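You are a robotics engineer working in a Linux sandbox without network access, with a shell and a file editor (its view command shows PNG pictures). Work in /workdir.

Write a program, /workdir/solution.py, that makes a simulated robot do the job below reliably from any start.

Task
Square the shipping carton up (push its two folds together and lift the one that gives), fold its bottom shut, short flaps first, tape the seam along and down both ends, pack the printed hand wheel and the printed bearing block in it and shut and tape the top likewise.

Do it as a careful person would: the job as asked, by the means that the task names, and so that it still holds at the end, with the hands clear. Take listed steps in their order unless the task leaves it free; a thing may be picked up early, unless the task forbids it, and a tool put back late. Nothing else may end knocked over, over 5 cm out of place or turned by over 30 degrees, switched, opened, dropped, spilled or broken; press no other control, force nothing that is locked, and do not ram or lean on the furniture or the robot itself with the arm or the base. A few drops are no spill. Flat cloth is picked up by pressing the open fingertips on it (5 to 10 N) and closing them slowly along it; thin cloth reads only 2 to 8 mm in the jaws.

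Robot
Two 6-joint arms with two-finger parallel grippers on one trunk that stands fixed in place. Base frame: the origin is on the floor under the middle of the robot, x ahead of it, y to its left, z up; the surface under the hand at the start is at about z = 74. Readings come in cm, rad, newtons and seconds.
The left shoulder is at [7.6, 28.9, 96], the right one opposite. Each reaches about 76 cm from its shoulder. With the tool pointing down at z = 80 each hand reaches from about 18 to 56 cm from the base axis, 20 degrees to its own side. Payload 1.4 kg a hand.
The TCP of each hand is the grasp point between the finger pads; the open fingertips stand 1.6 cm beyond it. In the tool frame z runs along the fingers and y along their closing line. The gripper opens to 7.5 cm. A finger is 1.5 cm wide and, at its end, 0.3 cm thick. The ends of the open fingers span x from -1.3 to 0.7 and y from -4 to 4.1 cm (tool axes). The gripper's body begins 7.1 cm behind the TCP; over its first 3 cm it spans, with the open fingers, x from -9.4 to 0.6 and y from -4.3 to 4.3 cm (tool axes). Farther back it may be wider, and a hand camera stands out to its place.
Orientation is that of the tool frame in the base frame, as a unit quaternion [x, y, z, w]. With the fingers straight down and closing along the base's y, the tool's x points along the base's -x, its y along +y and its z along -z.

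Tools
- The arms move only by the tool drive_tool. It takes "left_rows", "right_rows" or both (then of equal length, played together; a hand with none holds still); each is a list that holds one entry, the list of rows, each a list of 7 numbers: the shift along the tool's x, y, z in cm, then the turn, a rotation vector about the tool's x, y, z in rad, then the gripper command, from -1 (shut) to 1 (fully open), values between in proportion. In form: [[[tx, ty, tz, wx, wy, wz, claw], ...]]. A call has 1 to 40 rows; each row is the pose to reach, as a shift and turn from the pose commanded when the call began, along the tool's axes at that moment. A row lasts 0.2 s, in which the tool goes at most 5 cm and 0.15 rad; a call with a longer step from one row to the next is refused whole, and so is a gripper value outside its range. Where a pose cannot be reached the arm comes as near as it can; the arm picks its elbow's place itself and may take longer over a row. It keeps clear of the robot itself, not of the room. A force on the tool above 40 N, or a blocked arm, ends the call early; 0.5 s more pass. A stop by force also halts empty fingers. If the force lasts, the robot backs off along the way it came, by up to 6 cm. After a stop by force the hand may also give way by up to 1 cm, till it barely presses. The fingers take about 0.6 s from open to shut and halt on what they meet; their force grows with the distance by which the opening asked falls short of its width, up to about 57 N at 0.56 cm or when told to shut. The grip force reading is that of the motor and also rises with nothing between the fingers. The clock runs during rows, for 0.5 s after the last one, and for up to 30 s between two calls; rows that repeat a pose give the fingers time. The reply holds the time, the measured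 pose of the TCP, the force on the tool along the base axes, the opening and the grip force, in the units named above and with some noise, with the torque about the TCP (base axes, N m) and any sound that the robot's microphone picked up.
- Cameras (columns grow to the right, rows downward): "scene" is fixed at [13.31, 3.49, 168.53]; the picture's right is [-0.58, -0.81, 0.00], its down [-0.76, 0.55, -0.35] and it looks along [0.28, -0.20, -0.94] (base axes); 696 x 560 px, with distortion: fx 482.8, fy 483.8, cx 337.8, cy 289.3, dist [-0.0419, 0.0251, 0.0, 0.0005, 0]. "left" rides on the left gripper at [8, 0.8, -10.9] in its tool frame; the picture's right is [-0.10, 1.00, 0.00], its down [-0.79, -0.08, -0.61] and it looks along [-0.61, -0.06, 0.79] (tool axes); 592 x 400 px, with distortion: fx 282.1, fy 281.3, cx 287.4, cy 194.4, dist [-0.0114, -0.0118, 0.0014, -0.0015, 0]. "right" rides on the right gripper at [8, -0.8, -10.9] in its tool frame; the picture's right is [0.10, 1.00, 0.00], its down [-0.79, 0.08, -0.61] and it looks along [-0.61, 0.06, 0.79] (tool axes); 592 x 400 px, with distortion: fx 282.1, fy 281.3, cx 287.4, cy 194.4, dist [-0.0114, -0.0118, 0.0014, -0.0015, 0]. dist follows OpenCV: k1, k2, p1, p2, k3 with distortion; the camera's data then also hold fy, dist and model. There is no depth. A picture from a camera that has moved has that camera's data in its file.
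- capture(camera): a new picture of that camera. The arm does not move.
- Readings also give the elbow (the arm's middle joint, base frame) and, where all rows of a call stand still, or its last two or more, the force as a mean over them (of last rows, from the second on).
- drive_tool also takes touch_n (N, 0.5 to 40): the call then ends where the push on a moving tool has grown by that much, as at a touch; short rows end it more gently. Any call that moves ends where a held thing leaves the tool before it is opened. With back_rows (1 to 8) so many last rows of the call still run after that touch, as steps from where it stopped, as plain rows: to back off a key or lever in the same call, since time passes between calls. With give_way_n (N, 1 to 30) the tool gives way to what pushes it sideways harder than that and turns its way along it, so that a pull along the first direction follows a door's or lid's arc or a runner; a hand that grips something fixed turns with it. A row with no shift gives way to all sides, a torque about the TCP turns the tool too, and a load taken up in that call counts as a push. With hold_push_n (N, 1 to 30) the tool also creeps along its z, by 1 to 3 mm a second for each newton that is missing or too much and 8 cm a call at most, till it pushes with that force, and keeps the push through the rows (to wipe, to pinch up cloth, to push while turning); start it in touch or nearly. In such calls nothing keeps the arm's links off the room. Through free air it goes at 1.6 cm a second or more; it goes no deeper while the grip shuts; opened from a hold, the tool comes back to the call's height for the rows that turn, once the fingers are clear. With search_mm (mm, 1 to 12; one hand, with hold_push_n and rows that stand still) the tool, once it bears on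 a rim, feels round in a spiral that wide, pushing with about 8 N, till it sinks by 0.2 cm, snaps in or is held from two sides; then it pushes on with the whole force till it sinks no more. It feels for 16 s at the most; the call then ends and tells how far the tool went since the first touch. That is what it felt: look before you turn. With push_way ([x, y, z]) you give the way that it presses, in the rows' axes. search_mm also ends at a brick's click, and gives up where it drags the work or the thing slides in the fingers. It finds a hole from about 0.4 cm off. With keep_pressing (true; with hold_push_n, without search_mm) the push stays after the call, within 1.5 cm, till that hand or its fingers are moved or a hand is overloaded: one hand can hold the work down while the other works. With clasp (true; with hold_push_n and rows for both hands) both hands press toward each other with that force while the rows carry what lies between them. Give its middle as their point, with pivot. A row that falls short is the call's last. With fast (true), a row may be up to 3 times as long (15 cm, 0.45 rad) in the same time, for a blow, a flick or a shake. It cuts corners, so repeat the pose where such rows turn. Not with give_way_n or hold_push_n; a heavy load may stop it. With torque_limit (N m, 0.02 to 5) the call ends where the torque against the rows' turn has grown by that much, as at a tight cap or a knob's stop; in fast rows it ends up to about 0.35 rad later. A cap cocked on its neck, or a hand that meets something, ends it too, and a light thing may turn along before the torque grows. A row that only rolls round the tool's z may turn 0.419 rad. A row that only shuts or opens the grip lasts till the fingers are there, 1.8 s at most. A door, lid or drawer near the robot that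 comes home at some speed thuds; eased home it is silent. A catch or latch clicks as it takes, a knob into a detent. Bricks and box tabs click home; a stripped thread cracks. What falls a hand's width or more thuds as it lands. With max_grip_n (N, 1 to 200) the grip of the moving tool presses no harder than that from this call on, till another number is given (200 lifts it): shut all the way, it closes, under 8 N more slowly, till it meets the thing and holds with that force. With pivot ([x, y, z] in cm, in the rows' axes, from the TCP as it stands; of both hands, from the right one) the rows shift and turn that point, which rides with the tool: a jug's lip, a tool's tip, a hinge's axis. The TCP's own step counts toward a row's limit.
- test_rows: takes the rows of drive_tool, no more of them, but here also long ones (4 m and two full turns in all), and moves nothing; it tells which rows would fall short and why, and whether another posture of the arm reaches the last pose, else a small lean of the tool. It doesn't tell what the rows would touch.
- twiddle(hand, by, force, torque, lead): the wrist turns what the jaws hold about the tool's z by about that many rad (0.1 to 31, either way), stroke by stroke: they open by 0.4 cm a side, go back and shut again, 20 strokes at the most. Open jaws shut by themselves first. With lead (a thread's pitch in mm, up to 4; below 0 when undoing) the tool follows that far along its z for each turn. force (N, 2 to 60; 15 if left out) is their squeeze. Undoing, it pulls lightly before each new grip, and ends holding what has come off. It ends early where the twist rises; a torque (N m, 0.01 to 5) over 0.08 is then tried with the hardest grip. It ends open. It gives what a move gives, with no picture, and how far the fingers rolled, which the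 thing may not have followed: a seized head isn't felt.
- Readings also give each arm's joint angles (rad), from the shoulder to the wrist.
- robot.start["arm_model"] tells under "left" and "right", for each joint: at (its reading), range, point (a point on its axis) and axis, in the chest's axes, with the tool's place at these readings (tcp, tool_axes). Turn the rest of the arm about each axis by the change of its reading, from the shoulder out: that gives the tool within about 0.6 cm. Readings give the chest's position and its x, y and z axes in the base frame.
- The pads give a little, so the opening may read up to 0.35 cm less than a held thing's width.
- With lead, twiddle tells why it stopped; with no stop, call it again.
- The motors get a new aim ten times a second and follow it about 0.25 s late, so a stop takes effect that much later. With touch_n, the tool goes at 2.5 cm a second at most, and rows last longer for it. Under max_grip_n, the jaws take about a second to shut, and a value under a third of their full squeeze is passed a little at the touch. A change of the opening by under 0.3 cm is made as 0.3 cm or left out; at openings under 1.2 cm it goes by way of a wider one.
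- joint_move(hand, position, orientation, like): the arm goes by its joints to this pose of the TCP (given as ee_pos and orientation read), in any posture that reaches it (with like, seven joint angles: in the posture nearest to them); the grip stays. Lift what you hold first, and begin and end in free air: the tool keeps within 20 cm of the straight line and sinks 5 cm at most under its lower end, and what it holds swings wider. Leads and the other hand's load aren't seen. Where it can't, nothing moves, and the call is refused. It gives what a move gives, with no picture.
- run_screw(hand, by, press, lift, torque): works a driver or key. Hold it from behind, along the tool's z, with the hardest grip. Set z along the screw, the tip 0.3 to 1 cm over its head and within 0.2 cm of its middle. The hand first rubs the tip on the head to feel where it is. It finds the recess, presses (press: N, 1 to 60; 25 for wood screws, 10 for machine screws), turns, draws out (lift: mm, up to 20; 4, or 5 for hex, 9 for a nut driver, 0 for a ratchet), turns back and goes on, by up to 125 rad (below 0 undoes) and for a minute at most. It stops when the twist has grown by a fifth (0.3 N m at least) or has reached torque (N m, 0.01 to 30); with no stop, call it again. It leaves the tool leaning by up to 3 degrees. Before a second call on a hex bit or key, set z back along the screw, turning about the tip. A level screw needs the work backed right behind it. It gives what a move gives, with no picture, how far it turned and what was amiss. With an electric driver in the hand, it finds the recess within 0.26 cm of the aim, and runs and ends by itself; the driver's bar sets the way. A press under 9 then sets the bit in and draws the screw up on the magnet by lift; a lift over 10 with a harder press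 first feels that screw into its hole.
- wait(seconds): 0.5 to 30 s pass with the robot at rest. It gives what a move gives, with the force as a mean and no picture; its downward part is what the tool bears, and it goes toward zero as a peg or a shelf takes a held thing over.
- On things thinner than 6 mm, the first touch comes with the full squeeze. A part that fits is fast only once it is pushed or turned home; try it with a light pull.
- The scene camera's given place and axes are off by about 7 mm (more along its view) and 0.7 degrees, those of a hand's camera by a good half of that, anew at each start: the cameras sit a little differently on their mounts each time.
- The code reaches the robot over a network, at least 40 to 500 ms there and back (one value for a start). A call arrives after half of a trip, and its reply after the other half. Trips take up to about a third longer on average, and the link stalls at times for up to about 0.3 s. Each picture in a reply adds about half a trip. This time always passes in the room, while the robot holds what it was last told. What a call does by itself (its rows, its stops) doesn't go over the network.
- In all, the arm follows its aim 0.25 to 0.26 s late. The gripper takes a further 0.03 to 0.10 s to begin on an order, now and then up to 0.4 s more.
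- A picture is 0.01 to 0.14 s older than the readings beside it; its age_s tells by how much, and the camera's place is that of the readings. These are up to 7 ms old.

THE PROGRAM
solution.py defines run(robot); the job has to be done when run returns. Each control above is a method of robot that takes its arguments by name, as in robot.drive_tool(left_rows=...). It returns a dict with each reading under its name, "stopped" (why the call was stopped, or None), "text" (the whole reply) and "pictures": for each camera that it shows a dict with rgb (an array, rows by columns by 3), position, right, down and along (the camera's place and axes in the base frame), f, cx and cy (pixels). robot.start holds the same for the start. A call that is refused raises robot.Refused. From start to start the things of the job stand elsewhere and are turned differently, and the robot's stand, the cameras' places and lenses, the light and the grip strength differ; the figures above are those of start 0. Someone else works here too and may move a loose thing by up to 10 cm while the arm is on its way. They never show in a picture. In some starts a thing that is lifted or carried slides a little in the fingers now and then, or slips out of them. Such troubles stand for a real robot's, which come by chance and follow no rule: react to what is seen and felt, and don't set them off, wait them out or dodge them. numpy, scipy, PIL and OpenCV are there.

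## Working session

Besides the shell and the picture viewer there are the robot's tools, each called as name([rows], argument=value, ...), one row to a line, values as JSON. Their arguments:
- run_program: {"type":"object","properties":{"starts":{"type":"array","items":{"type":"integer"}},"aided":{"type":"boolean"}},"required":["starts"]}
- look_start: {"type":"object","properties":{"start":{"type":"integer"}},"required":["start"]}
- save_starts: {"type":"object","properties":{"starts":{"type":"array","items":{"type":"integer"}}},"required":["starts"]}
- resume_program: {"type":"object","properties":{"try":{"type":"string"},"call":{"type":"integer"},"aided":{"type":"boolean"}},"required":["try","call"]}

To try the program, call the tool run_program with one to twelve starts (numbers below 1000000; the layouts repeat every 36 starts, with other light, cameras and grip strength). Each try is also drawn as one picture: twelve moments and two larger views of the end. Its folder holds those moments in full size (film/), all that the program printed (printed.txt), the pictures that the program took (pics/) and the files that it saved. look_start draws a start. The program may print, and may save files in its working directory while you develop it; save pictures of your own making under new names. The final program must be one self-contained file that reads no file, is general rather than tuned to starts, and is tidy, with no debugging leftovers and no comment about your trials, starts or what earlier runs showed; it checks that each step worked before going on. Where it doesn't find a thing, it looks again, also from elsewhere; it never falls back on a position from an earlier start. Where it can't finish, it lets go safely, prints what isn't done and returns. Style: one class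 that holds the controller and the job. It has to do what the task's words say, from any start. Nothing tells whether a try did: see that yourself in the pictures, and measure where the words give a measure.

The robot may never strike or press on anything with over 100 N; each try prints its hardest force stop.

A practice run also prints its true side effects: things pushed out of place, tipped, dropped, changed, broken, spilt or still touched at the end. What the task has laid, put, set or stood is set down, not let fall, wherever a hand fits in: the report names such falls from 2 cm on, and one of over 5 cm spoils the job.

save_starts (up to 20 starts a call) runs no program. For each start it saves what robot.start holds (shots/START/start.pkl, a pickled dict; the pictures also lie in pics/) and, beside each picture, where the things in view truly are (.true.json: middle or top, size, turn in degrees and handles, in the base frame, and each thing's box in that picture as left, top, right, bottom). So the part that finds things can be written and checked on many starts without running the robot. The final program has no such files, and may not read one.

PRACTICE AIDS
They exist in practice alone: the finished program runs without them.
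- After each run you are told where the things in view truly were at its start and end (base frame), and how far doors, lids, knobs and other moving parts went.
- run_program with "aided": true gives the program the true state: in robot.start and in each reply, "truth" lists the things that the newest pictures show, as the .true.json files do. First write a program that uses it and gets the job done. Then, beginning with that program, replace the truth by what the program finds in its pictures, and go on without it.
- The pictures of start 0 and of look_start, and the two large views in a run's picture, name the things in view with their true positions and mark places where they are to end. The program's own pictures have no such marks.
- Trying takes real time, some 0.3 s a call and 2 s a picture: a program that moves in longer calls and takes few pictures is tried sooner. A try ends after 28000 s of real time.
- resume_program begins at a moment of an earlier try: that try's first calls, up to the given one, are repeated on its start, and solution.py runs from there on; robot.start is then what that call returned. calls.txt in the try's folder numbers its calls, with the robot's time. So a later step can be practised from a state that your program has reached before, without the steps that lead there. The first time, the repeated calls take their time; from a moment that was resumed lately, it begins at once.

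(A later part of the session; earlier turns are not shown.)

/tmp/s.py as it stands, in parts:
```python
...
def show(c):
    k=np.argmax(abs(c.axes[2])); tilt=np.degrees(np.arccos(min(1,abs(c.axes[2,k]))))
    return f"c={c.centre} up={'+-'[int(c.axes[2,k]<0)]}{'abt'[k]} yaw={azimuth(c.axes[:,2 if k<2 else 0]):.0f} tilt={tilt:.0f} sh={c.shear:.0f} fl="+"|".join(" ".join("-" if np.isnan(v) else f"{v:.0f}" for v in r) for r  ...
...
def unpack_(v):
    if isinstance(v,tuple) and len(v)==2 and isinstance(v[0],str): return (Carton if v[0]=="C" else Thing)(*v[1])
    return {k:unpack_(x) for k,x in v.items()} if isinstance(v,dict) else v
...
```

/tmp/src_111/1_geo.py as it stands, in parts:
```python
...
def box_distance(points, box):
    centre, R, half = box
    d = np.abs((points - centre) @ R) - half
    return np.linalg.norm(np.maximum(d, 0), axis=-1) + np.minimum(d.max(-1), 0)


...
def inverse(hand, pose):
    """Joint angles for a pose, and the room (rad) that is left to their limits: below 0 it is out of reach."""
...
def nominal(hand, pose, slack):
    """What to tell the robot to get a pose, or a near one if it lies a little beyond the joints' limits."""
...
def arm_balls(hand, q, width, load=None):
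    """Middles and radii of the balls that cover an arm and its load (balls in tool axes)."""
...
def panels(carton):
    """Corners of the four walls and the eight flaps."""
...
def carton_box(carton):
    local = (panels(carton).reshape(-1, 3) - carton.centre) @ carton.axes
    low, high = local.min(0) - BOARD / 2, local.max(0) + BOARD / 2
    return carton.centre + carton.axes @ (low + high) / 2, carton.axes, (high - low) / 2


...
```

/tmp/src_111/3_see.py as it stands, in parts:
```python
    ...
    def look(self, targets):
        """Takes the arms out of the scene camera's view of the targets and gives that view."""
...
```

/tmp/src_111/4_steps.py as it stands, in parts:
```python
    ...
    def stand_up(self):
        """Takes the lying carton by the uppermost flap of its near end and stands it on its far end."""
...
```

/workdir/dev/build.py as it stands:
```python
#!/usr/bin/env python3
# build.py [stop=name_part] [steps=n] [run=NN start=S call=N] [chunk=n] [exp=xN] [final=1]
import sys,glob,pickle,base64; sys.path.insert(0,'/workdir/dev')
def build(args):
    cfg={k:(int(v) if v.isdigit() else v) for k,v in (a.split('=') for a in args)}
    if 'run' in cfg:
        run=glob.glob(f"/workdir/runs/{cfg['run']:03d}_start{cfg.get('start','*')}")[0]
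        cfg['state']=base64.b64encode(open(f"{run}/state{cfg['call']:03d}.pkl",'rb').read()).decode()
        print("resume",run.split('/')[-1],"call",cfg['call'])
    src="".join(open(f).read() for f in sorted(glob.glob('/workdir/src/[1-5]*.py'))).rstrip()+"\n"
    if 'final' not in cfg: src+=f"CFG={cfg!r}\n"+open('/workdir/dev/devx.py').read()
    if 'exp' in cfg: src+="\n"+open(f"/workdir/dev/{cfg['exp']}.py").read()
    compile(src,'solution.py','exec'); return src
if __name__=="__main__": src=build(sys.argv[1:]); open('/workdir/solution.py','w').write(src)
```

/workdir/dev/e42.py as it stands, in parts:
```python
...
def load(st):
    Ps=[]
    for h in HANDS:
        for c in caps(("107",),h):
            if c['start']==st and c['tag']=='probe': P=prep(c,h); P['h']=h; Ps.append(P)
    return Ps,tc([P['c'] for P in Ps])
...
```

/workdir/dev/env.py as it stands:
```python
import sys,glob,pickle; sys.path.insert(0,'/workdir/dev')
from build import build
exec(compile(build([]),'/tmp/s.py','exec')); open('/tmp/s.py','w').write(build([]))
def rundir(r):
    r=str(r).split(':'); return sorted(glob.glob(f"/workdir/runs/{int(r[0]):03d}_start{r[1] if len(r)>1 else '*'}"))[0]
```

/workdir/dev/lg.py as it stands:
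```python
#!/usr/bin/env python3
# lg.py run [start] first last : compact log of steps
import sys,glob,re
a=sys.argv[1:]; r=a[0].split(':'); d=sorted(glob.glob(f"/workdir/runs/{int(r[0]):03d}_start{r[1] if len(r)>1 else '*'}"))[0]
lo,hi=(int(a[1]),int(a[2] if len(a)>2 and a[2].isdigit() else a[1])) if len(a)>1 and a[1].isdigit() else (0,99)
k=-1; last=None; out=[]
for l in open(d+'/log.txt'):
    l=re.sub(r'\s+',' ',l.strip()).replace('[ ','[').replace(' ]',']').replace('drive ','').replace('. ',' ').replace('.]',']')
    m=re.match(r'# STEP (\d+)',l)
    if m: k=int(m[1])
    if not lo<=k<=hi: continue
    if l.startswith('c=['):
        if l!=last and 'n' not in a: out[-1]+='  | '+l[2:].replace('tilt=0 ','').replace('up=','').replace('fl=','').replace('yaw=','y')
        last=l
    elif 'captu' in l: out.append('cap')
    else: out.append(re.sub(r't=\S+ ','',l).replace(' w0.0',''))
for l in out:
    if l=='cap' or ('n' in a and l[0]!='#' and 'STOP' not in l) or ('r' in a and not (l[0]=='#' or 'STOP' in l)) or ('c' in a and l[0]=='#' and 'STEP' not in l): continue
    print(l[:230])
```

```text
truly, parts that move: shipping carton left bottom flap turns from 90 (shut) to 0 (open) degrees: 0 at the start, 0 to 158.7 on the way, 89.9 at the end; shipping carton front bottom flap turns from 90 (shut) to 0 (open) degrees: 0 at the start, -0.5 to 90.6 on the way, 90 at the end; shipping carton right bottom flap turns from 90 (shut) to 0 (open) degrees: -0 at the start, -0.8 to 159 on the way, 91.3 at the end; shipping carton right wall turns from 90 (shut) to 0 (open) degrees: 2 at the start, 2 to 135 on the way, 88.6 at the end; shipping carton left wall turns from 90 (shut) to 0 (open) degrees: 2 at the start, 2 to 135 on the way, 88.6 at the end; shipping carton back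 bottom flap turns from 90 (shut) to 0 (open) degrees: 0 at the start, -5.7 to 90.7 on the way, 90 at the end; shipping carton left top flap turns from 90 (shut) to 0 (open) degrees: 0 at the start, -8 to 156.3 on the way, 95 at the end; shipping carton back wall turns from 90 (shut) to 0 (open) degrees: 178 at the start, 45 to 178 on the way, 91.4 at the end
T14 pack the wheel @272: the wheel was moved pack>pick>see_close
T20 tape the top @354: stopped in row 6 (right hand): the held thing left the tool; the commanded  tape>travel
END None calls 455 t 1244 err [-0.2  0. ]
Done: the carton is packed and taped.

start 138: the program ran to its end; ended at 1333 s after 434 calls; force stops 0; side effects: none; picture: runs/111_start138/film.png
truly, at the start (base frame, cm): shipping carton middle [51.6, -14.7, 74.2], turned -103.0 degrees; printed hand wheel middle [47.4, 14.2, 75.5], turned 123.0 degrees; shipping carton inside top [47.5, -13.8, 81.8], turned -103.0 degrees; printed bearing block middle [41.1, 2.9, 75.7], turned 163.0 degrees; shipping carton back bottom flap middle [39.8, -27.4, 75.1], turned to 0.0 degrees (shut 90.0, open 0.0); shipping carton front bottom flap middle [43.2, -12.8, 74.2], turned to 0.0 degrees (shut 90.0, open 0.0); shipping carton left bottom flap middle [44.2, -9.9, 74.8], turned to 0.0 degrees (shut 90.0, open 0.0); shipping carton back wall middle [48.2, -29.3, 75.1], turned to 178.0 degrees (shut 90.0, open 0.0); shipping carton left wall middle [52.2, -11.8, 74.8], turned to 2.0 degrees (shut 90.0, open 0.0); shipping carton left top flap middle [60.3, -13.6, 74.8], turned to 0.0 degrees (shut 90.0, open 0.0); shipping carton back top flap middle [56.6, -31.3, 75.1], turned to 0.0 degrees (shut 90.0, open 0.0); shipping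 carton front top flap middle [60.0, -16.6, 74.2], turned to 0.0 degrees (shut 90.0, open 0.0)
truly, at the end (base frame, cm): shipping carton middle [48.5, 8.0, 79.0], turned -13.0 degrees; printed hand wheel middle [42.0, -1.3, 76.2], turned -73.0 degrees; shipping carton inside top [46.8, 0.5, 74.8], turned -13.0 degrees; red tape gun middle [60.1, -50.6, 76.9], turned -2.0 degrees; stepper driver middle [53.9, -64.0, 75.1], turned -5.0 degrees; stepper driver middle [46.5, -64.0, 75.1], turned 82.0 degrees; stepper driver middle [50.2, -69.5, 75.1], turned -98.0 degrees; stepper driver middle [57.7, -69.5, 75.1], turned 100.0 degrees; stepper driver middle [42.7, -69.5, 75.1], turned -90.0 degrees; control unit middle [53.2, -86.0, 78.6], turned -90.0 degrees; fan mount middle [39.2, -86.0, 74.7], turned -90.0 degrees; control board leaflet middle [78.6, -86.0, 87.3], turned -90.0 degrees
truly, parts that move: shipping carton back bottom flap turns from 90 (shut) to 0 (open) degrees: 0 at the start, -4.9 to 90.7 on the way, 90 at the end; shipping carton front bottom flap turns from 90 (shut) to 0 (open) degrees: 0 at the start, 0 to 90.6 on the way, 90.1 at the end; shipping carton left bottom flap turns from 90 (shut) to 0 (open) degrees: 0 at the start, -0.3 to 157.4 on the way, 89.8 at the end; shipping carton back wall turns from 90 (shut) to 0 (open) degrees: 178 at the start, 45 to 178 on the way, 90.8 at the end; shipping carton left wall turns from 90 (shut) to 0 (open) degrees: 2 at the start, 2 to 135 on the way, 89.2 at the end; shipping carton left top flap turns from 90 (shut) to 0 (open) degrees: 0 at the start, -5.5 to 155.6 on the way, 96.1 at the end; shipping carton back top flap turns from 90 (shut) to 0 (open) degrees: 0 at the start, -1.2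 to 90.5 on the way, 90.4 at the end; shipping carton front top flap turns from 90 (shut) to 0 (open) degrees: 0 at the start, -0.3 to 90.7 on the way, 90.7 at the end
T9 tape the bottom @147: the gun was moved tape>take_gun>see_close
T10 tape the bottom @151: the gun was moved tape>take_gun>see_close
END None calls 434 t 1332 err [-0.2  0.4]
Done: the carton is packed and taped.

start 139: the program ran to its end; ended at 1148 s after 440 calls; force stops 0; side effects: none; picture: runs/111_start139/film.png
truly, at the start (base frame, cm): shipping carton middle [40.9, -7.0, 74.2], turned -98.0 degrees; printed hand wheel middle [30.1, 15.7, 75.5], turned 6.0 degrees; shipping carton inside top [36.7, -6.4, 81.8], turned -98.0 degrees; printed bearing block middle [48.1, 8.0, 75.7], turned 161.0 degrees; shipping carton back bottom flap middle [30.3, -20.7, 75.1], turned to 0.0 degrees (shut 90.0, open 0.0); shipping carton front bottom flap middle [32.3, -5.8, 74.2], turned to 0.0 degrees (shut 90.0, open 0.0); shipping carton left bottom flap middle [33.1, -2.9, 74.8], turned to 0.0 degrees (shut 90.0, open 0.0); shipping carton back wall middle [38.9, -21.8, 75.1], turned to 178.0 degrees (shut 90.0, open 0.0); shipping carton left wall middle [41.3, -4.0, 74.8], turned to 2.0 degrees (shut 90.0, open 0.0); shipping carton back top flap middle [47.5, -23.0, 75.1], turned to 0.0 degrees (shut 90.0, open 0.0); shipping carton front top flap middle [49.5, -8.1, 74.2], turned to 0.0 degrees (shut 90.0, open 0.0); shipping carton left top flap middle [49.5, -5.1, 74.8], turned to 0.0 degrees (shut 90.0, open 0.0); red tape gun middle [41.6, -44.1, 76.9], turned 10.0 degrees; carton leaflet middle [71.6, -15.0, 87.3], turned -90.0 degrees
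truly, at the end (base frame, cm): shipping carton middle [42.2, 1.7, 79.0], turned -19.0 degrees; printed hand wheel middle [36.0, -7.2, 76.2], turned 167.0 degrees; red tape gun middle [41.2, -44.1, 76.9], turned 9.0 degrees; stepper driver middle [36.5, -59.0, 75.1], turned 82.0 degrees; stepper driver middle [43.9, -59.0, 75.1], turned -5.0 degrees; stepper driver middle [32.7, -64.5, 75.1], turned -90.0 degrees; stepper driver middle [40.2, -64.5, 75.1], turned -98.0 degrees; stepper driver middle [47.7, -64.5, 75.1], turned 100.0 degrees; shipping carton back wall middle [37.7, -13.0, 79.0], turned to 91.6 degrees (shut 90.0, open 0.0); control unit middle [43.2, -81.0, 78.6], turned -90.0 degrees; shipping carton back top flap middle [38.9, -9.3, 83.8], turned to 90.4 degrees (shut 90.0, open 0.0); shipping carton back bottom flap middle [38.9, -9.3, 74.2], turned to 90.0 degrees (shut 90.0, open 0.0); shipping carton right top flap middle [46.4, -7.9, 83.3], turned to 92.1 degrees (shut 90.0, open 0.0); shipping carton right wall middle [50.1, -9.0, 79.0], turned to 88.4 degrees (shut 90.0, open 0.0); shipping carton left top flap middle [33.5, -3.3, 83.1], turned to 94.8 degrees (shut 90.0, open 0.0)
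truly, parts that move: shipping carton back bottom flap turns from 90 (shut) to 0 (open) degrees: 0 at the start, -6.7 to 90.6 on the way, 90 at the end; shipping carton front bottom flap turns from 90 (shut) to 0 (open) degrees: 0 at the start, -0.6 to 90.5 on the way, 90.1 at the end; shipping carton left bottom flap turns from 90 (shut) to 0 (open) degrees: 0 at the start, 0 to 158.1 on the way, 89.9 at the end; shipping carton back wall turns from 90 (shut) to 0 (open) degrees: 178 at the start, 45 to 178 on the way, 91.6 at the end; shipping carton left wall turns from 90 (shut) to 0 (open) degrees: 2 at the start, 2 to 135 on the way, 88.4 at the end; shipping carton back top flap turns from 90 (shut) to 0 (open) degrees: 0 at the start, -0.8 to 90.4 on the way, 90.4 at the end; shipping carton front top flap turns from 90 (shut) to 0 (open) degrees: 0 at the start, 0 to 90.5 on the way, 90.5 at the end; shipping carton left top flap turns from 90 (shut) to 0 (open) degrees: 0 at the start, -7.4 to 156 on the way, 94.8 at the end
T1 open the flat carton @30: stopped in row 5 (left hand): the held thing left the tool; the commanded p open_up>make_room>clear_away>store>pick
END None calls 440 t 1148 err [-0.3  0.1]
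Done: the carton is packed and taped.
```

```bash
cd /workdir; cp -r src /tmp/src_111; python3 dev/lg.py 111:132 0 3 n | grep -v SIGHT | cut -c1-200; python3 dev/lg.py 111:132 11 15 | cut -c1-190 | head -90
```

```text
# STEP 0 find the things call 0
# PLAN edge 34.5 side 15.25 leaflet [77 -25.6 74] 0 lens [-3.5 1.4] slack [0.1 -0.1 -0.2 5.7 1.6 -1.2] [-0.1 0.6 0.3 0.4 0.3 1.5] st 46,-9,-28 48,1,-16
# STEP 1 open the flat carton call 25
# T1 open the flat carton @27: the block was moved open_up>make_room>clear_away>store>pick>see_close
# LOOSE
# SEEN c=[53.4 -23.3 74.4] up=+b yaw=-0 tilsh=2 fl=0 0 0 0|0 0 0 0 mis0.01 ERR [0.2 -0.2] 0 sh-0
# STEP 2 open the flat carton call 30
# CLOSE block [61.2 5.3 75.7] -48 [0.8 0 0]
# SEEN c=[47.4 -17.5 74.4] up=+b yaw=1 tilsh=2 fl=0 0 0 0|0 0 0 0 mis0.02 ERR [0.2 -0.1] 1 sh-0
# STEP 3 open the flat carton call 45
# SEEN c=[47.7 -11.5 81] up=+b yaw=-2 tilsh=62 fl=0 0 0 0|0 0 0 0 mis0.01 ERR [0.1 -0.1] 0 sh2
# STEP 11 tape the bottom call 161
[162] l11 [30 49.8 97.2] F[1.6 1.8 0.3] w1.47  | [46.4 -9.7 86.4] -t y152 sh=87 - - - -|- - - -
[163] r27 [45 -57.4 84.7] F[-2.1 0.7 0.4] w6.47
# CLOSE gun [50.3 -51.8 76.9] 31 [-0.1 0.3 0]
[165] r8 [45.7 -57 76.8] F[-0.1 1.3 0.9] w6.47
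[166] r5 [45.6 -57 76.7] F[0.2 -0.4 0.8] w2.17
[167] r7 [45.8 -56.7 83.9] F[5.8 -3.8 -4.2] w2.17
[168] l17 [41.8 -8.2 102.2] F[-2.1 1.4 -1] w7.49  | [46.4 -9.7 86.4] -t y152 sh=87 53 94 53 94|- -0 - -
cap  | [46.4 -9.7 86.4] -t y152 sh=88 53 94 53 94|- -0 2 -
[170] l10 [41.2 -7.5 96] F[-0.3 -0.9 8.2] w7.21  | [46.4 -9.7 86.4] -t y152 sh=88 78 94 74 94|0 -0 2 -
[171] l5 [40.9 -7.4 94.6] F[-0.8 0.9 12] w5.95  | [46.4 -9.7 86.4] -t y152 sh=88 90 94 90 94|0 -0 2 -
[172] l3 [41 -7.3 94.4] F[0.3 0.2 15.8] w5.63
[173] l3 [40.8 -7.5 94] F[-0.8 1.4 18.5] w4.93
[174] r40 [53.7 -26.8 115.5] F[3.3 -1.5 -2.1] w2.17
[175] r9 [51.6 -18.9 118.2] F[4.3 -0.8 -2.1] w2.17
[176] r4 [51.5 -18.9 116.4] F[1.2 0 -3.2] w2.17
# ROLL [7.5 -6 3.2] 86 [0 0 0] read [7.8 -5.8 3.2] true~ [7.3 -5.9 3.8] off [0 0 0]
[177] r5 [51.3 -19 113.7] F[2.2 -0.1 -0.3] w2.17
# ROLL [7.5 -6 1.2] 86 [-0 -0 -3.5] read [7.1 -6.4 0.7] true~ [6.5 -6.6 1.2] off [0 0 0]
# FEEL [0 0 -0.5]
[178] r7 [61.3 -17.1 115.8] F[-9.1 0.2 -8] w2.17
[179] r6 [61.7 -17.4 109.8] F[2.3 0.2 -2.8] w2.17
# ROLL [14.9 0 -3] 88 [0 0 0] read [15.1 0.2 -3.4] true~ [14.6 0.3 -2.8] off [0 0 -0.5]
[180] r7 [59.4 -16.3 109.5] F[5.9 -2 -2.6] w2.17
# ROLL [12.9 0 -3] 88 [-2.5 -0 -0] read [13.1 0.3 -3.6] true~ [12.3 0.1 -3.1] off [0 0 -0.5]
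# FEEL [0.2 0 -0.5]
[181] r3 [59.2 -16.4 109.8] F[9.2 -2 -1.7] w2.17 heard: rip  | [46.4 -9.7 86.4] -t y152 sh=88 90 94 90 94|0 -0 1 -
# ROLL [12.9 0 -2.6] 88 [-4.5 -0 -0] read [13.6 0.1 -3.1] true~ [12.6 -0.2 -2.9] off [0.2 0 -0.5] RIP
[182] r3 [59.2 -16.4 108.5] F[4.3 -2.8 -2.8] w2.17 heard: rip
# ROLL [12.9 0 -4] 88 [-4.5 -0 -0] read [13.6 0 -4.4] true~ [12.6 -0.2 -4.1] off [0.2 0 -0.5] RIP
[183] r3 [59.3 -16.5 107.2] F[5.9 -2.4 -3] w2.17
# ROLL [12.9 0 -5.2] 88 [-4.5 -0 -0] read [13.6 -0.2 -5.7] true~ [12.5 -0.4 -5.4] off [0.2 0 -0.5]
[184] r3 [59.4 -16.5 108.2] F[0.7 -2.6 -5.7] w2.17
# ROLL [12.9 0 -4] 88 [-4.5 -0 -0] read [13.6 -0.2 -4.8] true~ [12.5 -0.5 -4.5] off [0.2 0 -0.5]
[185] r4 [59.4 -16.4 109.6] F[3.4 -2.4 -6] w2.17 heard: rip
# ROLL [12.9 0 -2.6] 88 [-4.5 -0 -0] read [13.6 -0 -3.3] true~ [12.5 -0.3 -3.1] off [0.2 0 -0.5] RIP
[186] r4 [59.3 -16.4 111.6] F[2.9 -2.7 -5.6] w2.17 heard: rip
# ROLL [12.9 0 -0.9] 88 [-4.5 -0 -0] read [13.6 -0.1 -1.3] true~ [12.5 -0.4 -1.1] off [0.2 0 -0.5] RIP
[187] r7 [60.6 -16.8 112.7] F[0.1 0.4 -3.8] w2.17
# ROLL [13.7 0 -0.5] 88 [0 0 0] read [14.1 0.4 -0.5] true~ [13.7 0.3 0.2] off [0.2 0 -0.5]
[188] r7 [59.5 -16.4 116.3] F[6.2 -1.4 -1.2] w2.17
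# ROLL [13.2 0 3.2] 86 [0 0 0] read [13.6 0.2 3] true~ [13.2 -0.1 3.6] off [0.2 0 -0.5]
[189] r10 [53.1 -13.3 116.2] F[5.8 0 -1] w2.17
# ROLL [7.6 0 3.2] 82 [0 0 0] read [7.8 -0.2 2.9] true~ [7.5 -0.3 3.5] off [0.2 0 -0.5]
[190] r6 [53.1 -13.2 113.8] F[1.8 -1 2.5] w2.17 heard: rip
# ROLL [7.6 0 1.2] 82 [-0 -0 -3.5] read [7.8 -0 0.8] true~ [7.3 -0.3 1.2] off [0.2 0 -0.5] RIP
[191] r3 [53 -13.1 113.7] F[3 -0.6 5.6] w2.17  | [46.4 -9.7 86.4] -t y152 sh=88 90 94 90 94|1 -0 1 -
# ROLL [7.6 0 1.2] 82 [-0 -0 -7] read [8.1 0.2 1] true~ [7.5 -0.2 1.1] off [0.2 0 -0.4]
[192] r3 [53.4 -13.6 113.6] F[-3.2 -0.1 3.7] w2.17
# ROLL [8.4 0 1.2] 82 [-0 -0 -7] read [8.3 0.1 1] true~ [7.4 -0.1 1.2] off [0.2 0 -0.7]
[193] r3 [54.3 -13.9 113.6] F[-1.5 -0.8 4.7] w2.17
# ROLL [9.1 0 1.2] 83 [-0 -0 -7] read [8.4 0.1 0.9] true~ [7.6 -0.1 1.2] off [0.2 0 -0.7]
[194] r3 [55.2 -14.6 113.6] F[-3.9 0.8 4.3] w2.17 heard: rip
# ROLL [9.7 0 1.2] 83 [-0 -0 -7] read [9.2 0 0.9] true~ [8.4 -0.2 1.2] off [0.2 0 -0.8] RIP
[195] r3 [55.9 -15.1 113.6] F[-3.6 0.8 4.8] w2.17
# ROLL [10.2 0 1.2] 83 [-0 -0 -7] read [9.8 -0.1 0.9] true~ [9 -0.3 1.2] off [0.2 0 -0.8]
[196] l11 [41.9 -8.2 102.2] F[-0.7 0.6 -1.2] w4.93
[197] l7 [49.8 10.9 103.6] F[1.7 -0.2 -0.5] w4.93
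[198] r5 [54.4 -14.1 113.7] F[1.3 0 7.8] w2.17  | [46.4 -9.7 86.4] -t y152 sh=88 90 94 90 94|0 -0 2 -
# ROLL [7.6 0 1.2] 82 [-0 -0 -7] read [9.9 0.2 1] true~ [9.2 -0.2 1.1] off [0.2 0 -0.8]
[199] r5 [52.1 -13.1 113.7] F[2.2 -0.5 5.1] w2.17 heard: rip
# ROLL [6.7 0 1.2] 81 [-0 -0 -7] read [8.3 -0.1 1.1] true~ [7.6 -0.5 1.1] off [0.2 0 -0.7] RIP
[200] r4 [50.3 -12.1 113.7] F[2.4 0.3 5.8] w2.17 heard: rip
# ROLL [5.8 0 1.2] 80 [-0 -0 -7] read [6.6 -0.1 1.1] true~ [5.8 -0.5 1.1] off [0.2 0 -0.6] RIP
[201] r4 [49 -11.2 113.7] F[1 -1.4 5.4] w2.17 heard: rip
# ROLL [4.9 0 1.2] 80 [-0 -0 -7] read [5.1 -0 1.1] true~ [4.4 -0.5 1.2] off [0.2 0 -0.6] RIP
[202] r3 [47.8 -10.6 113.7] F[2.7 -0.7 4.6] w2.17
# ROLL [4 0 1.2] 79 [-0 -0 -7] read [4.1 -0.1 1.1] true~ [3.4 -0.5 1.2] off [0.2 0 -0.6]
[203] r3 [46.9 -10.1 113.7] F[-1.5 -0.9 1] w2.17 heard: rip
# ROLL [3.1 0 1.2] 78 [-0 -0 -7] read [3.4 -0 1.2] true~ [2.6 -0.4 1.2] off [0.2 0 -0.6] RIP
[204] r4 [45.2 -9.2 113.6] F[3 -0.6 3.9] w2.17 heard: rip
# ROLL [2.2 0 1.2] 76 [-0 -0 -7] read [1.9 -0.1 1.2] true~ [1.3 -0.5 1.1] off [0.2 0 -0.5] RIP
[205] r3 [43.9 -8.3 113.5] F[1.8 0.5 4.3] w2.17
# ROLL [1.3 0 1.2] 74 [-0 -0 -7] read [1.3 -0 1.3] true~ [0.6 -0.5 1.2] off [0.2 0 -0.5]
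[206] r4 [42.6 -7.5 113.4] F[1.7 -0.4 5.2] w2.17 heard: rip
# ROLL [0.4 0 1.2] 71 [-0 -0 -7] read [0.5 0.1 1.3] true~ [-0.2 -0.4 1.2] off [0.2 0 -0.4] RIP
[207] r4 [41 -6.8 113.2] F[1.7 -0.3 5.6] w2.17
# ROLL [-0.5 0 1.2] 69 [-0 -0 -7] read [-0.4 -0 1.4] true~ [-1.1 -0.6 1.2] off [0.2 0 -0.4]
[208] r4 [39.7 -6 113.1] F[2.1 -0.1 4.3] w2.17 heard: rip
# ROLL [-1.4 0 1.2] 67 [-0 -0 -7] read [-1.2 0 1.4] true~ [-2 -0.5 1.2] off [0.2 0 -0.3] RIP
[209] r4 [38.1 -5.3 112.8] F[2 0.2 5.5] w2.17
# ROLL [-2.3 0 1.2] 64 [-0 -0 -7] read [-2 -0.1 1.5] true~ [-2.7 -0.6 1.2] off [0.2 0 -0.3]
[210] r4 [36.4 -4.3 112.5] F[2.5 -0.5 4.8] w2.17 heard: rip
# ROLL [-3.2 0 1.2] 61 [-0 -0 -7] read [-2.9 -0 1.5] true~ [-3.7 -0.6 1.2] off [0.2 0 -0.2] RIP
[211] r4 [34.6 -3.3 112.2] F[2.6 0.1 3] w2.17
# ROLL [-4.1 0 1.2] 59 [-0 -0 -7] read [-4.3 -0 1.6] true~ [-4.9 -0.7 1.2] off [0.2 0 -0.2]
[212] r3 [33.3 -2.6 111.8] F[2.4 -0.2 5.2] w2.17
# ROLL [-5 0 1.2] 56 [-0 -0 -7] read [-4.8 -0.1 1.6] true~ [-5.4 -0.6 1.2] off [0.2 0 -0.1]
[213] r4 [31.9 -1.6 111.4] F[2.3 0.1 3.9] w2.17 heard: rip
# ROLL [-5.9 0 1.2] 53 [-0 -0 -7] read [-5.8 0 1.6] true~ [-6.3 -0.6 1.2] off [0.2 0 -0.1] RIP
```

```bash
cd /workdir; python3 dev/lg.py 111:132 11 11 r | tail -1 | cut -c1-200; python3 dev/lg.py 111:132 12 15 | cut -c1-170 | head -44; cat dev/cp.py | head -20; ls runs/111_start132 | grep cap2[3-7]
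```

```text
# SEEN c=[46.6 -10 86.6] up=-t yaw=152 tilsh=86 fl=94 87 94 103|0 0 0 0 mis0.02 ERR [0.3 -0.2] 0 sh-2
# STEP 12 turn the carton over call 245
[246] l21 [41.1 2 97] F[-1 -0.6 0] w7.49 r21 [33 -12.6 95.7] F[-0.3 0.4 -0.9] w7.49  | [46.4 -9.8 86.4] -t y152 sh=87 90 94 90 94|1 -0 1 -
[248] l11 [39.2 -1.1 94.2] F[2 6.7 2.4] w7.49 r11 [35 -9.5 93.3] F[-6.3 -8.2 3.2] w7.49  | [46.6 -9.7 86.4] -t y152 sh=87 90 94 90 94|-0 -0 2 -
[249] l21 [37.5 -5.7 105.6] F[0 5.1 -0.4] w7.49 r21 [37.2 -15.2 104.4] F[-2.7 -5.3 -1.8] w7.49  | [38 -10.7 91.6] +a y179 tilt=23 sh=87 90 94 90 94|-0 -0 1 -
[250] l26 [52.5 -5.9 98.1] F[-3.6 7.2 1.9] w7.49 r26 [52.9 -15.4 95.9] F[0.2 -6.4 2.2] w7.49  | [50.3 -10.1 85.2] +a y-180 tilt=4 sh=87 90 94 90 93|-0 -0 1 -
[251] l10 [52.3 -1.9 101.2] F[7.5 -4.1 2.5] w7.49 r10 [52.8 -18.5 99.8] F[0 -0.2 -0.3] w7.49  | [50.3 -9.9 84.8] +a y-179 tilt=3 sh=87 90 92 90 93|-0 -0 1 -
[252] l9 [46.5 18.6 86.2] F[4.9 -1.5 -0.2] w7.49 r9 [46.5 -41.1 86.3] F[4.1 -0.4 0.6] w7.49
cap  | [50.3 -9.9 84.8] +a y-179 tilt=3 sh=87 90 92 90 -|-0 -0 1 1
# SEEN c=[50.6 -10.3 85] up=+a yaw=-179 tilsh=89 fl=90 90 90 90|0 0 0 0 mis0.03 ERR [0.3 -0.3] 3 sh1
# STEP 13 stand the carton on its bottom call 253
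[254] l11 [30 49.4 97.3] F[2 2.8 0.8] w7.49  | [50.3 -9.9 84.8] +a y-179 tilt=3 sh=87 90 92 90 -|-0 -0 - 1
[255] r19 [36.2 -10.3 102.4] F[0.1 -0.2 -1.4] w6.96  | [50.3 -9.9 84.8] +a y-179 tilt=3 sh=87 90 92 90 -|-0 -0 1 1
[257] r10 [41 -10.1 96.2] F[0 -0.2 0.3] w2.52
[258] r1 [40.9 -10.2 96.7] F[0.5 0.8 0.5] w0.53  | [49.9 -9.9 85] +a y-178 tilt=3 sh=87 90 92 90 -|-0 -3 1 1
[259] r5 [41 -10.2 96.9] F[0.2 0.4 -1.4] w0.28  | [50 -9.9 85] +a y-178 tilt=3 sh=87 90 92 90 -|-0 -7 1 1
[260] r26 [54 -9 90.2] F[0.4 -0.1 2.6] w0.28  | [44.9 -9.1 80] +t y-2 tilt=6 sh=87 90 91 90 -|-0 10 1 1
[261] r5 [54.1 -8.9 90.2] F[-3.8 -2.3 -0.5] w4.55  | [43.7 -9.1 79] +t y-2 sh=87 90 91 90 -|-0 1 1 1
[262] r4 [51.3 -8.7 93.2] F[6.2 3.9 0.5] w4.55
[263] r20 [48.1 -29.4 86.6] F[-5.2 2 3.9] w4.58  | [46.9 -25.9 79] +t y-70 sh=87 90 91 90 -|-1 1 -0 1
cap  | [46.9 -25.9 79] +t y-70 sh=87 90 91 90 92|-1 1 -0 1
# SEEN c=[46.5 -25.5 79] up=+t yaw=-70 tilsh=88 fl=90 90 90 90|1 -13 -1 5 mis0.06 ERR [-0.4 0.3] 0 sh1
# STEP 14 pack the block call 264
[265] r26 [44.5 12.3 85.3] F[0.4 -1.9 8.9] w7.46 heard: thud, thud  | [52.5 13.6 84.9] +t y51 tilt=35 sh=87 90 90 90 91|6 1 -5 -26
# T14 pack the block @266: the block is gone pack>pick>see_close
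# LOOSE
[267] wait t=713.3
[269] r23 [31.7 -30 101.9] F[2 0.3 0.5] w7.49  | [42.4 1.1 79] +t y27 sh=88 90 - - 90|1 1 -1 -12
[270] wait t=729.7
# SEEN c=[42.3 4.4 79] up=+t yaw=-56 tilsh=96 fl=90 90 90 90|1 4 -3 10 mis0.10 ERR [-0.1 3.4] 84 sh9 wheel[5.3 -52.2]
# STEP 15 pack the wheel call 272
[273] r6 [29.6 -48.4 97] F[0.4 -1.4 0.1] w7.49  | [42.4 1.1 79] +t y27 sh=88 - - - -|- - - -
[274] l13 [52.3 14.4 82.6] F[-4 0.2 -0.4] w7.49  | [42.4 1.1 79] +t y27 sh=88 90 90 90 90|1 1 -1 -12
# T15 pack the wheel @275: the wheel is gone pack>pick>see_close
# LOOSE
[276] wait t=741.8
[277] l1 [52.1 14.6 82.4] F[6.4 0 -0.9] w7.49
[278] l5 [53 16.4 86] F[-4.2 -0.3 0.9] w7.49
# SEEN c=[42.7 0.9 79] up=+t yaw=27 tilsh=87 fl=90 90 90 90|3 1 -3 -13 mis0.04 ERR [0.3 -0.2] 0 sh-0
[281] l21 [31.8 1.7 95.8] F[-3.1 4.5 -2.2] w7.49
[282] wait t=760.0
[285] l4 [38.3 10.2 96] F[3 -2.1 1.3] w7.49
[286] wait t=762.9
[289] l12 [29.6 49.9 97.2] F[2.4 2.6 2.2] w7.49  | [42.4 1.1 79] +t y27 sh=88 - - - -|- - - -
[290] r12 [38.5 -11.1 95.9] F[-2.1 -1.5 -0.3] w7.49  | [42.4 1.1 79] +t y27 sh=88 90 90 90 90|1 1 -1 -12
#!/usr/bin/env python3
# cp.py run[:start] name... : montage of cap pickles (number) or film frames (fN)
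import sys,glob,cv2,pickle,numpy as np
r=sys.argv[1].split(':'); d=sorted(glob.glob(f"/workdir/runs/{int(r[0]):03d}_start{r[1] if len(r)>1 else '*'}"))[0]
def get(i):
    if i[0]=='f': return cv2.imread(sorted(glob.glob(d+'/film/*'))[int(i[1:])])
    f=sorted(glob.glob(d+'/cap*.pkl'))[-1] if i=='last' else glob.glob(d+f'/cap{int(i):03d}_*.pkl')[0]
    return pickle.load(open(f,'rb'))['pic']['rgb'][...,::-1]
ims=[get(i) for i in sys.argv[2:]]
W=560 if len(ims)>1 else 700
ims=[cv2.resize(np.clip(i*1.25,0,255).astype('u1'),(W,int(W*i.shape[0]/i.shape[1])),interpolation=cv2.INTER_AREA) for i in ims]
H=max(i.shape[0] for i in ims); ims=[cv2.copyMakeBorder(i,0,H-i.shape[0],0,0,0) for i in ims]
if len(ims)%2 and len(ims)>1: ims.append(ims[0]*0)
cv2.imwrite('/tmp/a.png',np.vstack([np.hstack(ims[i:i+2]) for i in range(0,len(ims),2)]))
cap245_scene.pkl
cap247_scene.pkl
cap253_scene.pkl
cap256_scene.pkl
cap264_scene.pkl
cap266_right.pkl
cap268_scene.pkl
cap271_right.pkl
cap272_scene.pkl
cap275_left.pkl
cap279_scene.pkl
```

```bash
cd /workdir; cat > dev/sim.py <<'E'
# offline dry run of a job step with an ideal arm
exec(open('/workdir/dev/env.py').read())
def dry(run,state):
    st=unpack_(pickle.load(open(rundir(run)+f'/state{state:03d}.pkl','rb')))
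    class Dry(Job):
        def read(s,h): return s.command[h]
        def play(s,rows,**o):
            s.log.append(rows)
            for h,r in rows.items(): s.command[h]=nominal(h,r[-1][0],s.slack[h]); s.width[h]=r[-1][1]
        def grip(s,w,*hs,force=0):
            for h in hs: s.width[h]=w
            return 2
        def wait(s,t): pass
        def check_carton(s): pass
        def capture(s,c): return None
    j=Dry.__new__(Dry); j.__dict__.update(st); j.log=[]; j.put_down={}; j.way_out={}; j.backdrop=None
    return j
E
cat > dev/e54.py <<'E'
exec(open('/workdir/dev/sim.py').read())
j=dry('111:132',253); j.stand_up(); print(show(j.carton)); 
j.look(np.vstack([panels(j.carton),panels(j.seen)]).reshape(-1,3))
for rows in j.log[-2:]:
  for h,r in rows.items():
    for pose,w in r:
        q=inverse(h,pose)[0]; m,rad=arm_balls(h,q,w); d=box_distance(m,carton_box(j.carton))-rad
        print(h,pose[0].round(1),pose[1][:,2].round(2),round(d.min(),1),d.argmin(),m[d.argmin()].round(1))
  print()
E
python3 dev/e54.py
```

```text
c=[45. -9. 79.] up=+t yaw=0 tilt=0 sh=89 fl=90 90 90 90|0 0 0 0
right [53.9 -9.  90.3] [ 0.3 -0.  -1. ] -3.6 25 [51.8 -9.  88.8]
right [53.5 -9.  91. ] [ 0.3 -0.  -1. ] -2.9 25 [51.4 -9.  89.4]
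right [52.5 -9.  91.9] [ 0.3  0.  -0.9] -2.1 25 [50.5 -9.  90.2]
right [51.4 -9.  92.9] [ 0.4  0.  -0.9] -1.3 25 [49.6 -9.  91.1]

right [ 51.2 -12.8  92.8] [ 0.4 -0.1 -0.9] -1.3 25 [ 49.3 -12.9  91.1]
right [ 50.7 -16.6  92.9] [ 0.3 -0.2 -0.9] -0.9 25 [ 48.7 -16.8  91.2]
right [ 49.9 -20.4  93. ] [ 0.3 -0.3 -0.9] 1.4 27 [ 46.4 -18.5  94.2]
right [ 48.8 -24.1  93.2] [ 0.2 -0.3 -0.9] 2.3 30 [ 45.1 -15.7  95.7]
right [ 47.5 -27.7  93.5] [ 0.1 -0.4 -0.9] 2.7 30 [ 44.4 -19.   95.6]
right [ 45.8 -31.1  93.7] [ 0.1 -0.5 -0.9] 4.1 19 [ 44.5 -21.   96.4]
right [ 44.1 -34.   93.5] [-0.  -0.5 -0.9] 6.0 19 [ 43.9 -23.7  96.1]
right [ 43.  -35.3  92.9] [-0.1 -0.5 -0.9] 7.0 19 [ 44.  -25.2  95.8]
right [ 42.5 -35.6  92.2] [-0.1 -0.4 -0.9] 7.4 19 [ 44.6 -25.7  95.4]
right [ 42.4 -35.3  91.3] [-0.1 -0.4 -0.9] 7.4 19 [ 45.4 -25.9  95.1]
right [ 42.6 -34.7  90.5] [-0.1 -0.3 -0.9] 7.2 19 [ 46.5 -25.8  94.8]
right [ 43.  -33.8  89.7] [-0.1 -0.2 -1. ] 6.9 19 [ 47.6 -25.5  94.5]
right [ 43.5 -32.7  88.9] [-0.1 -0.2 -1. ] 6.5 19 [ 48.8 -25.2  94.3]
right [ 44.3 -31.5  88.2] [-0.1 -0.1 -1. ] 6.1 30 [ 48.8 -24.6  92.9]
right [ 45.1 -30.2  87.5] [-0.1 -0.1 -1. ] 5.6 30 [ 50.2 -24.1  92.7]
right [ 46.1 -28.9  87. ] [-0.1  0.  -1. ] 5.1 30 [ 51.6 -23.7  92.6]
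right [ 47.1 -27.9  86.5] [-0.   0.1 -1. ] 4.9 30 [ 53.  -23.5  92.5]
right [ 48.  -27.7  86.1] [ 0.   0.1 -1. ] 5.6 30 [ 54.3 -24.2  92.3]
right [ 48. -30.  86.] [ 0. -0. -1.] 8.0 28 [ 49.2 -26.6  91. ]
right [ 48. -30.  86.] [ 0. -0. -1.] 8.0 28 [ 49.2 -26.6  91. ]
```

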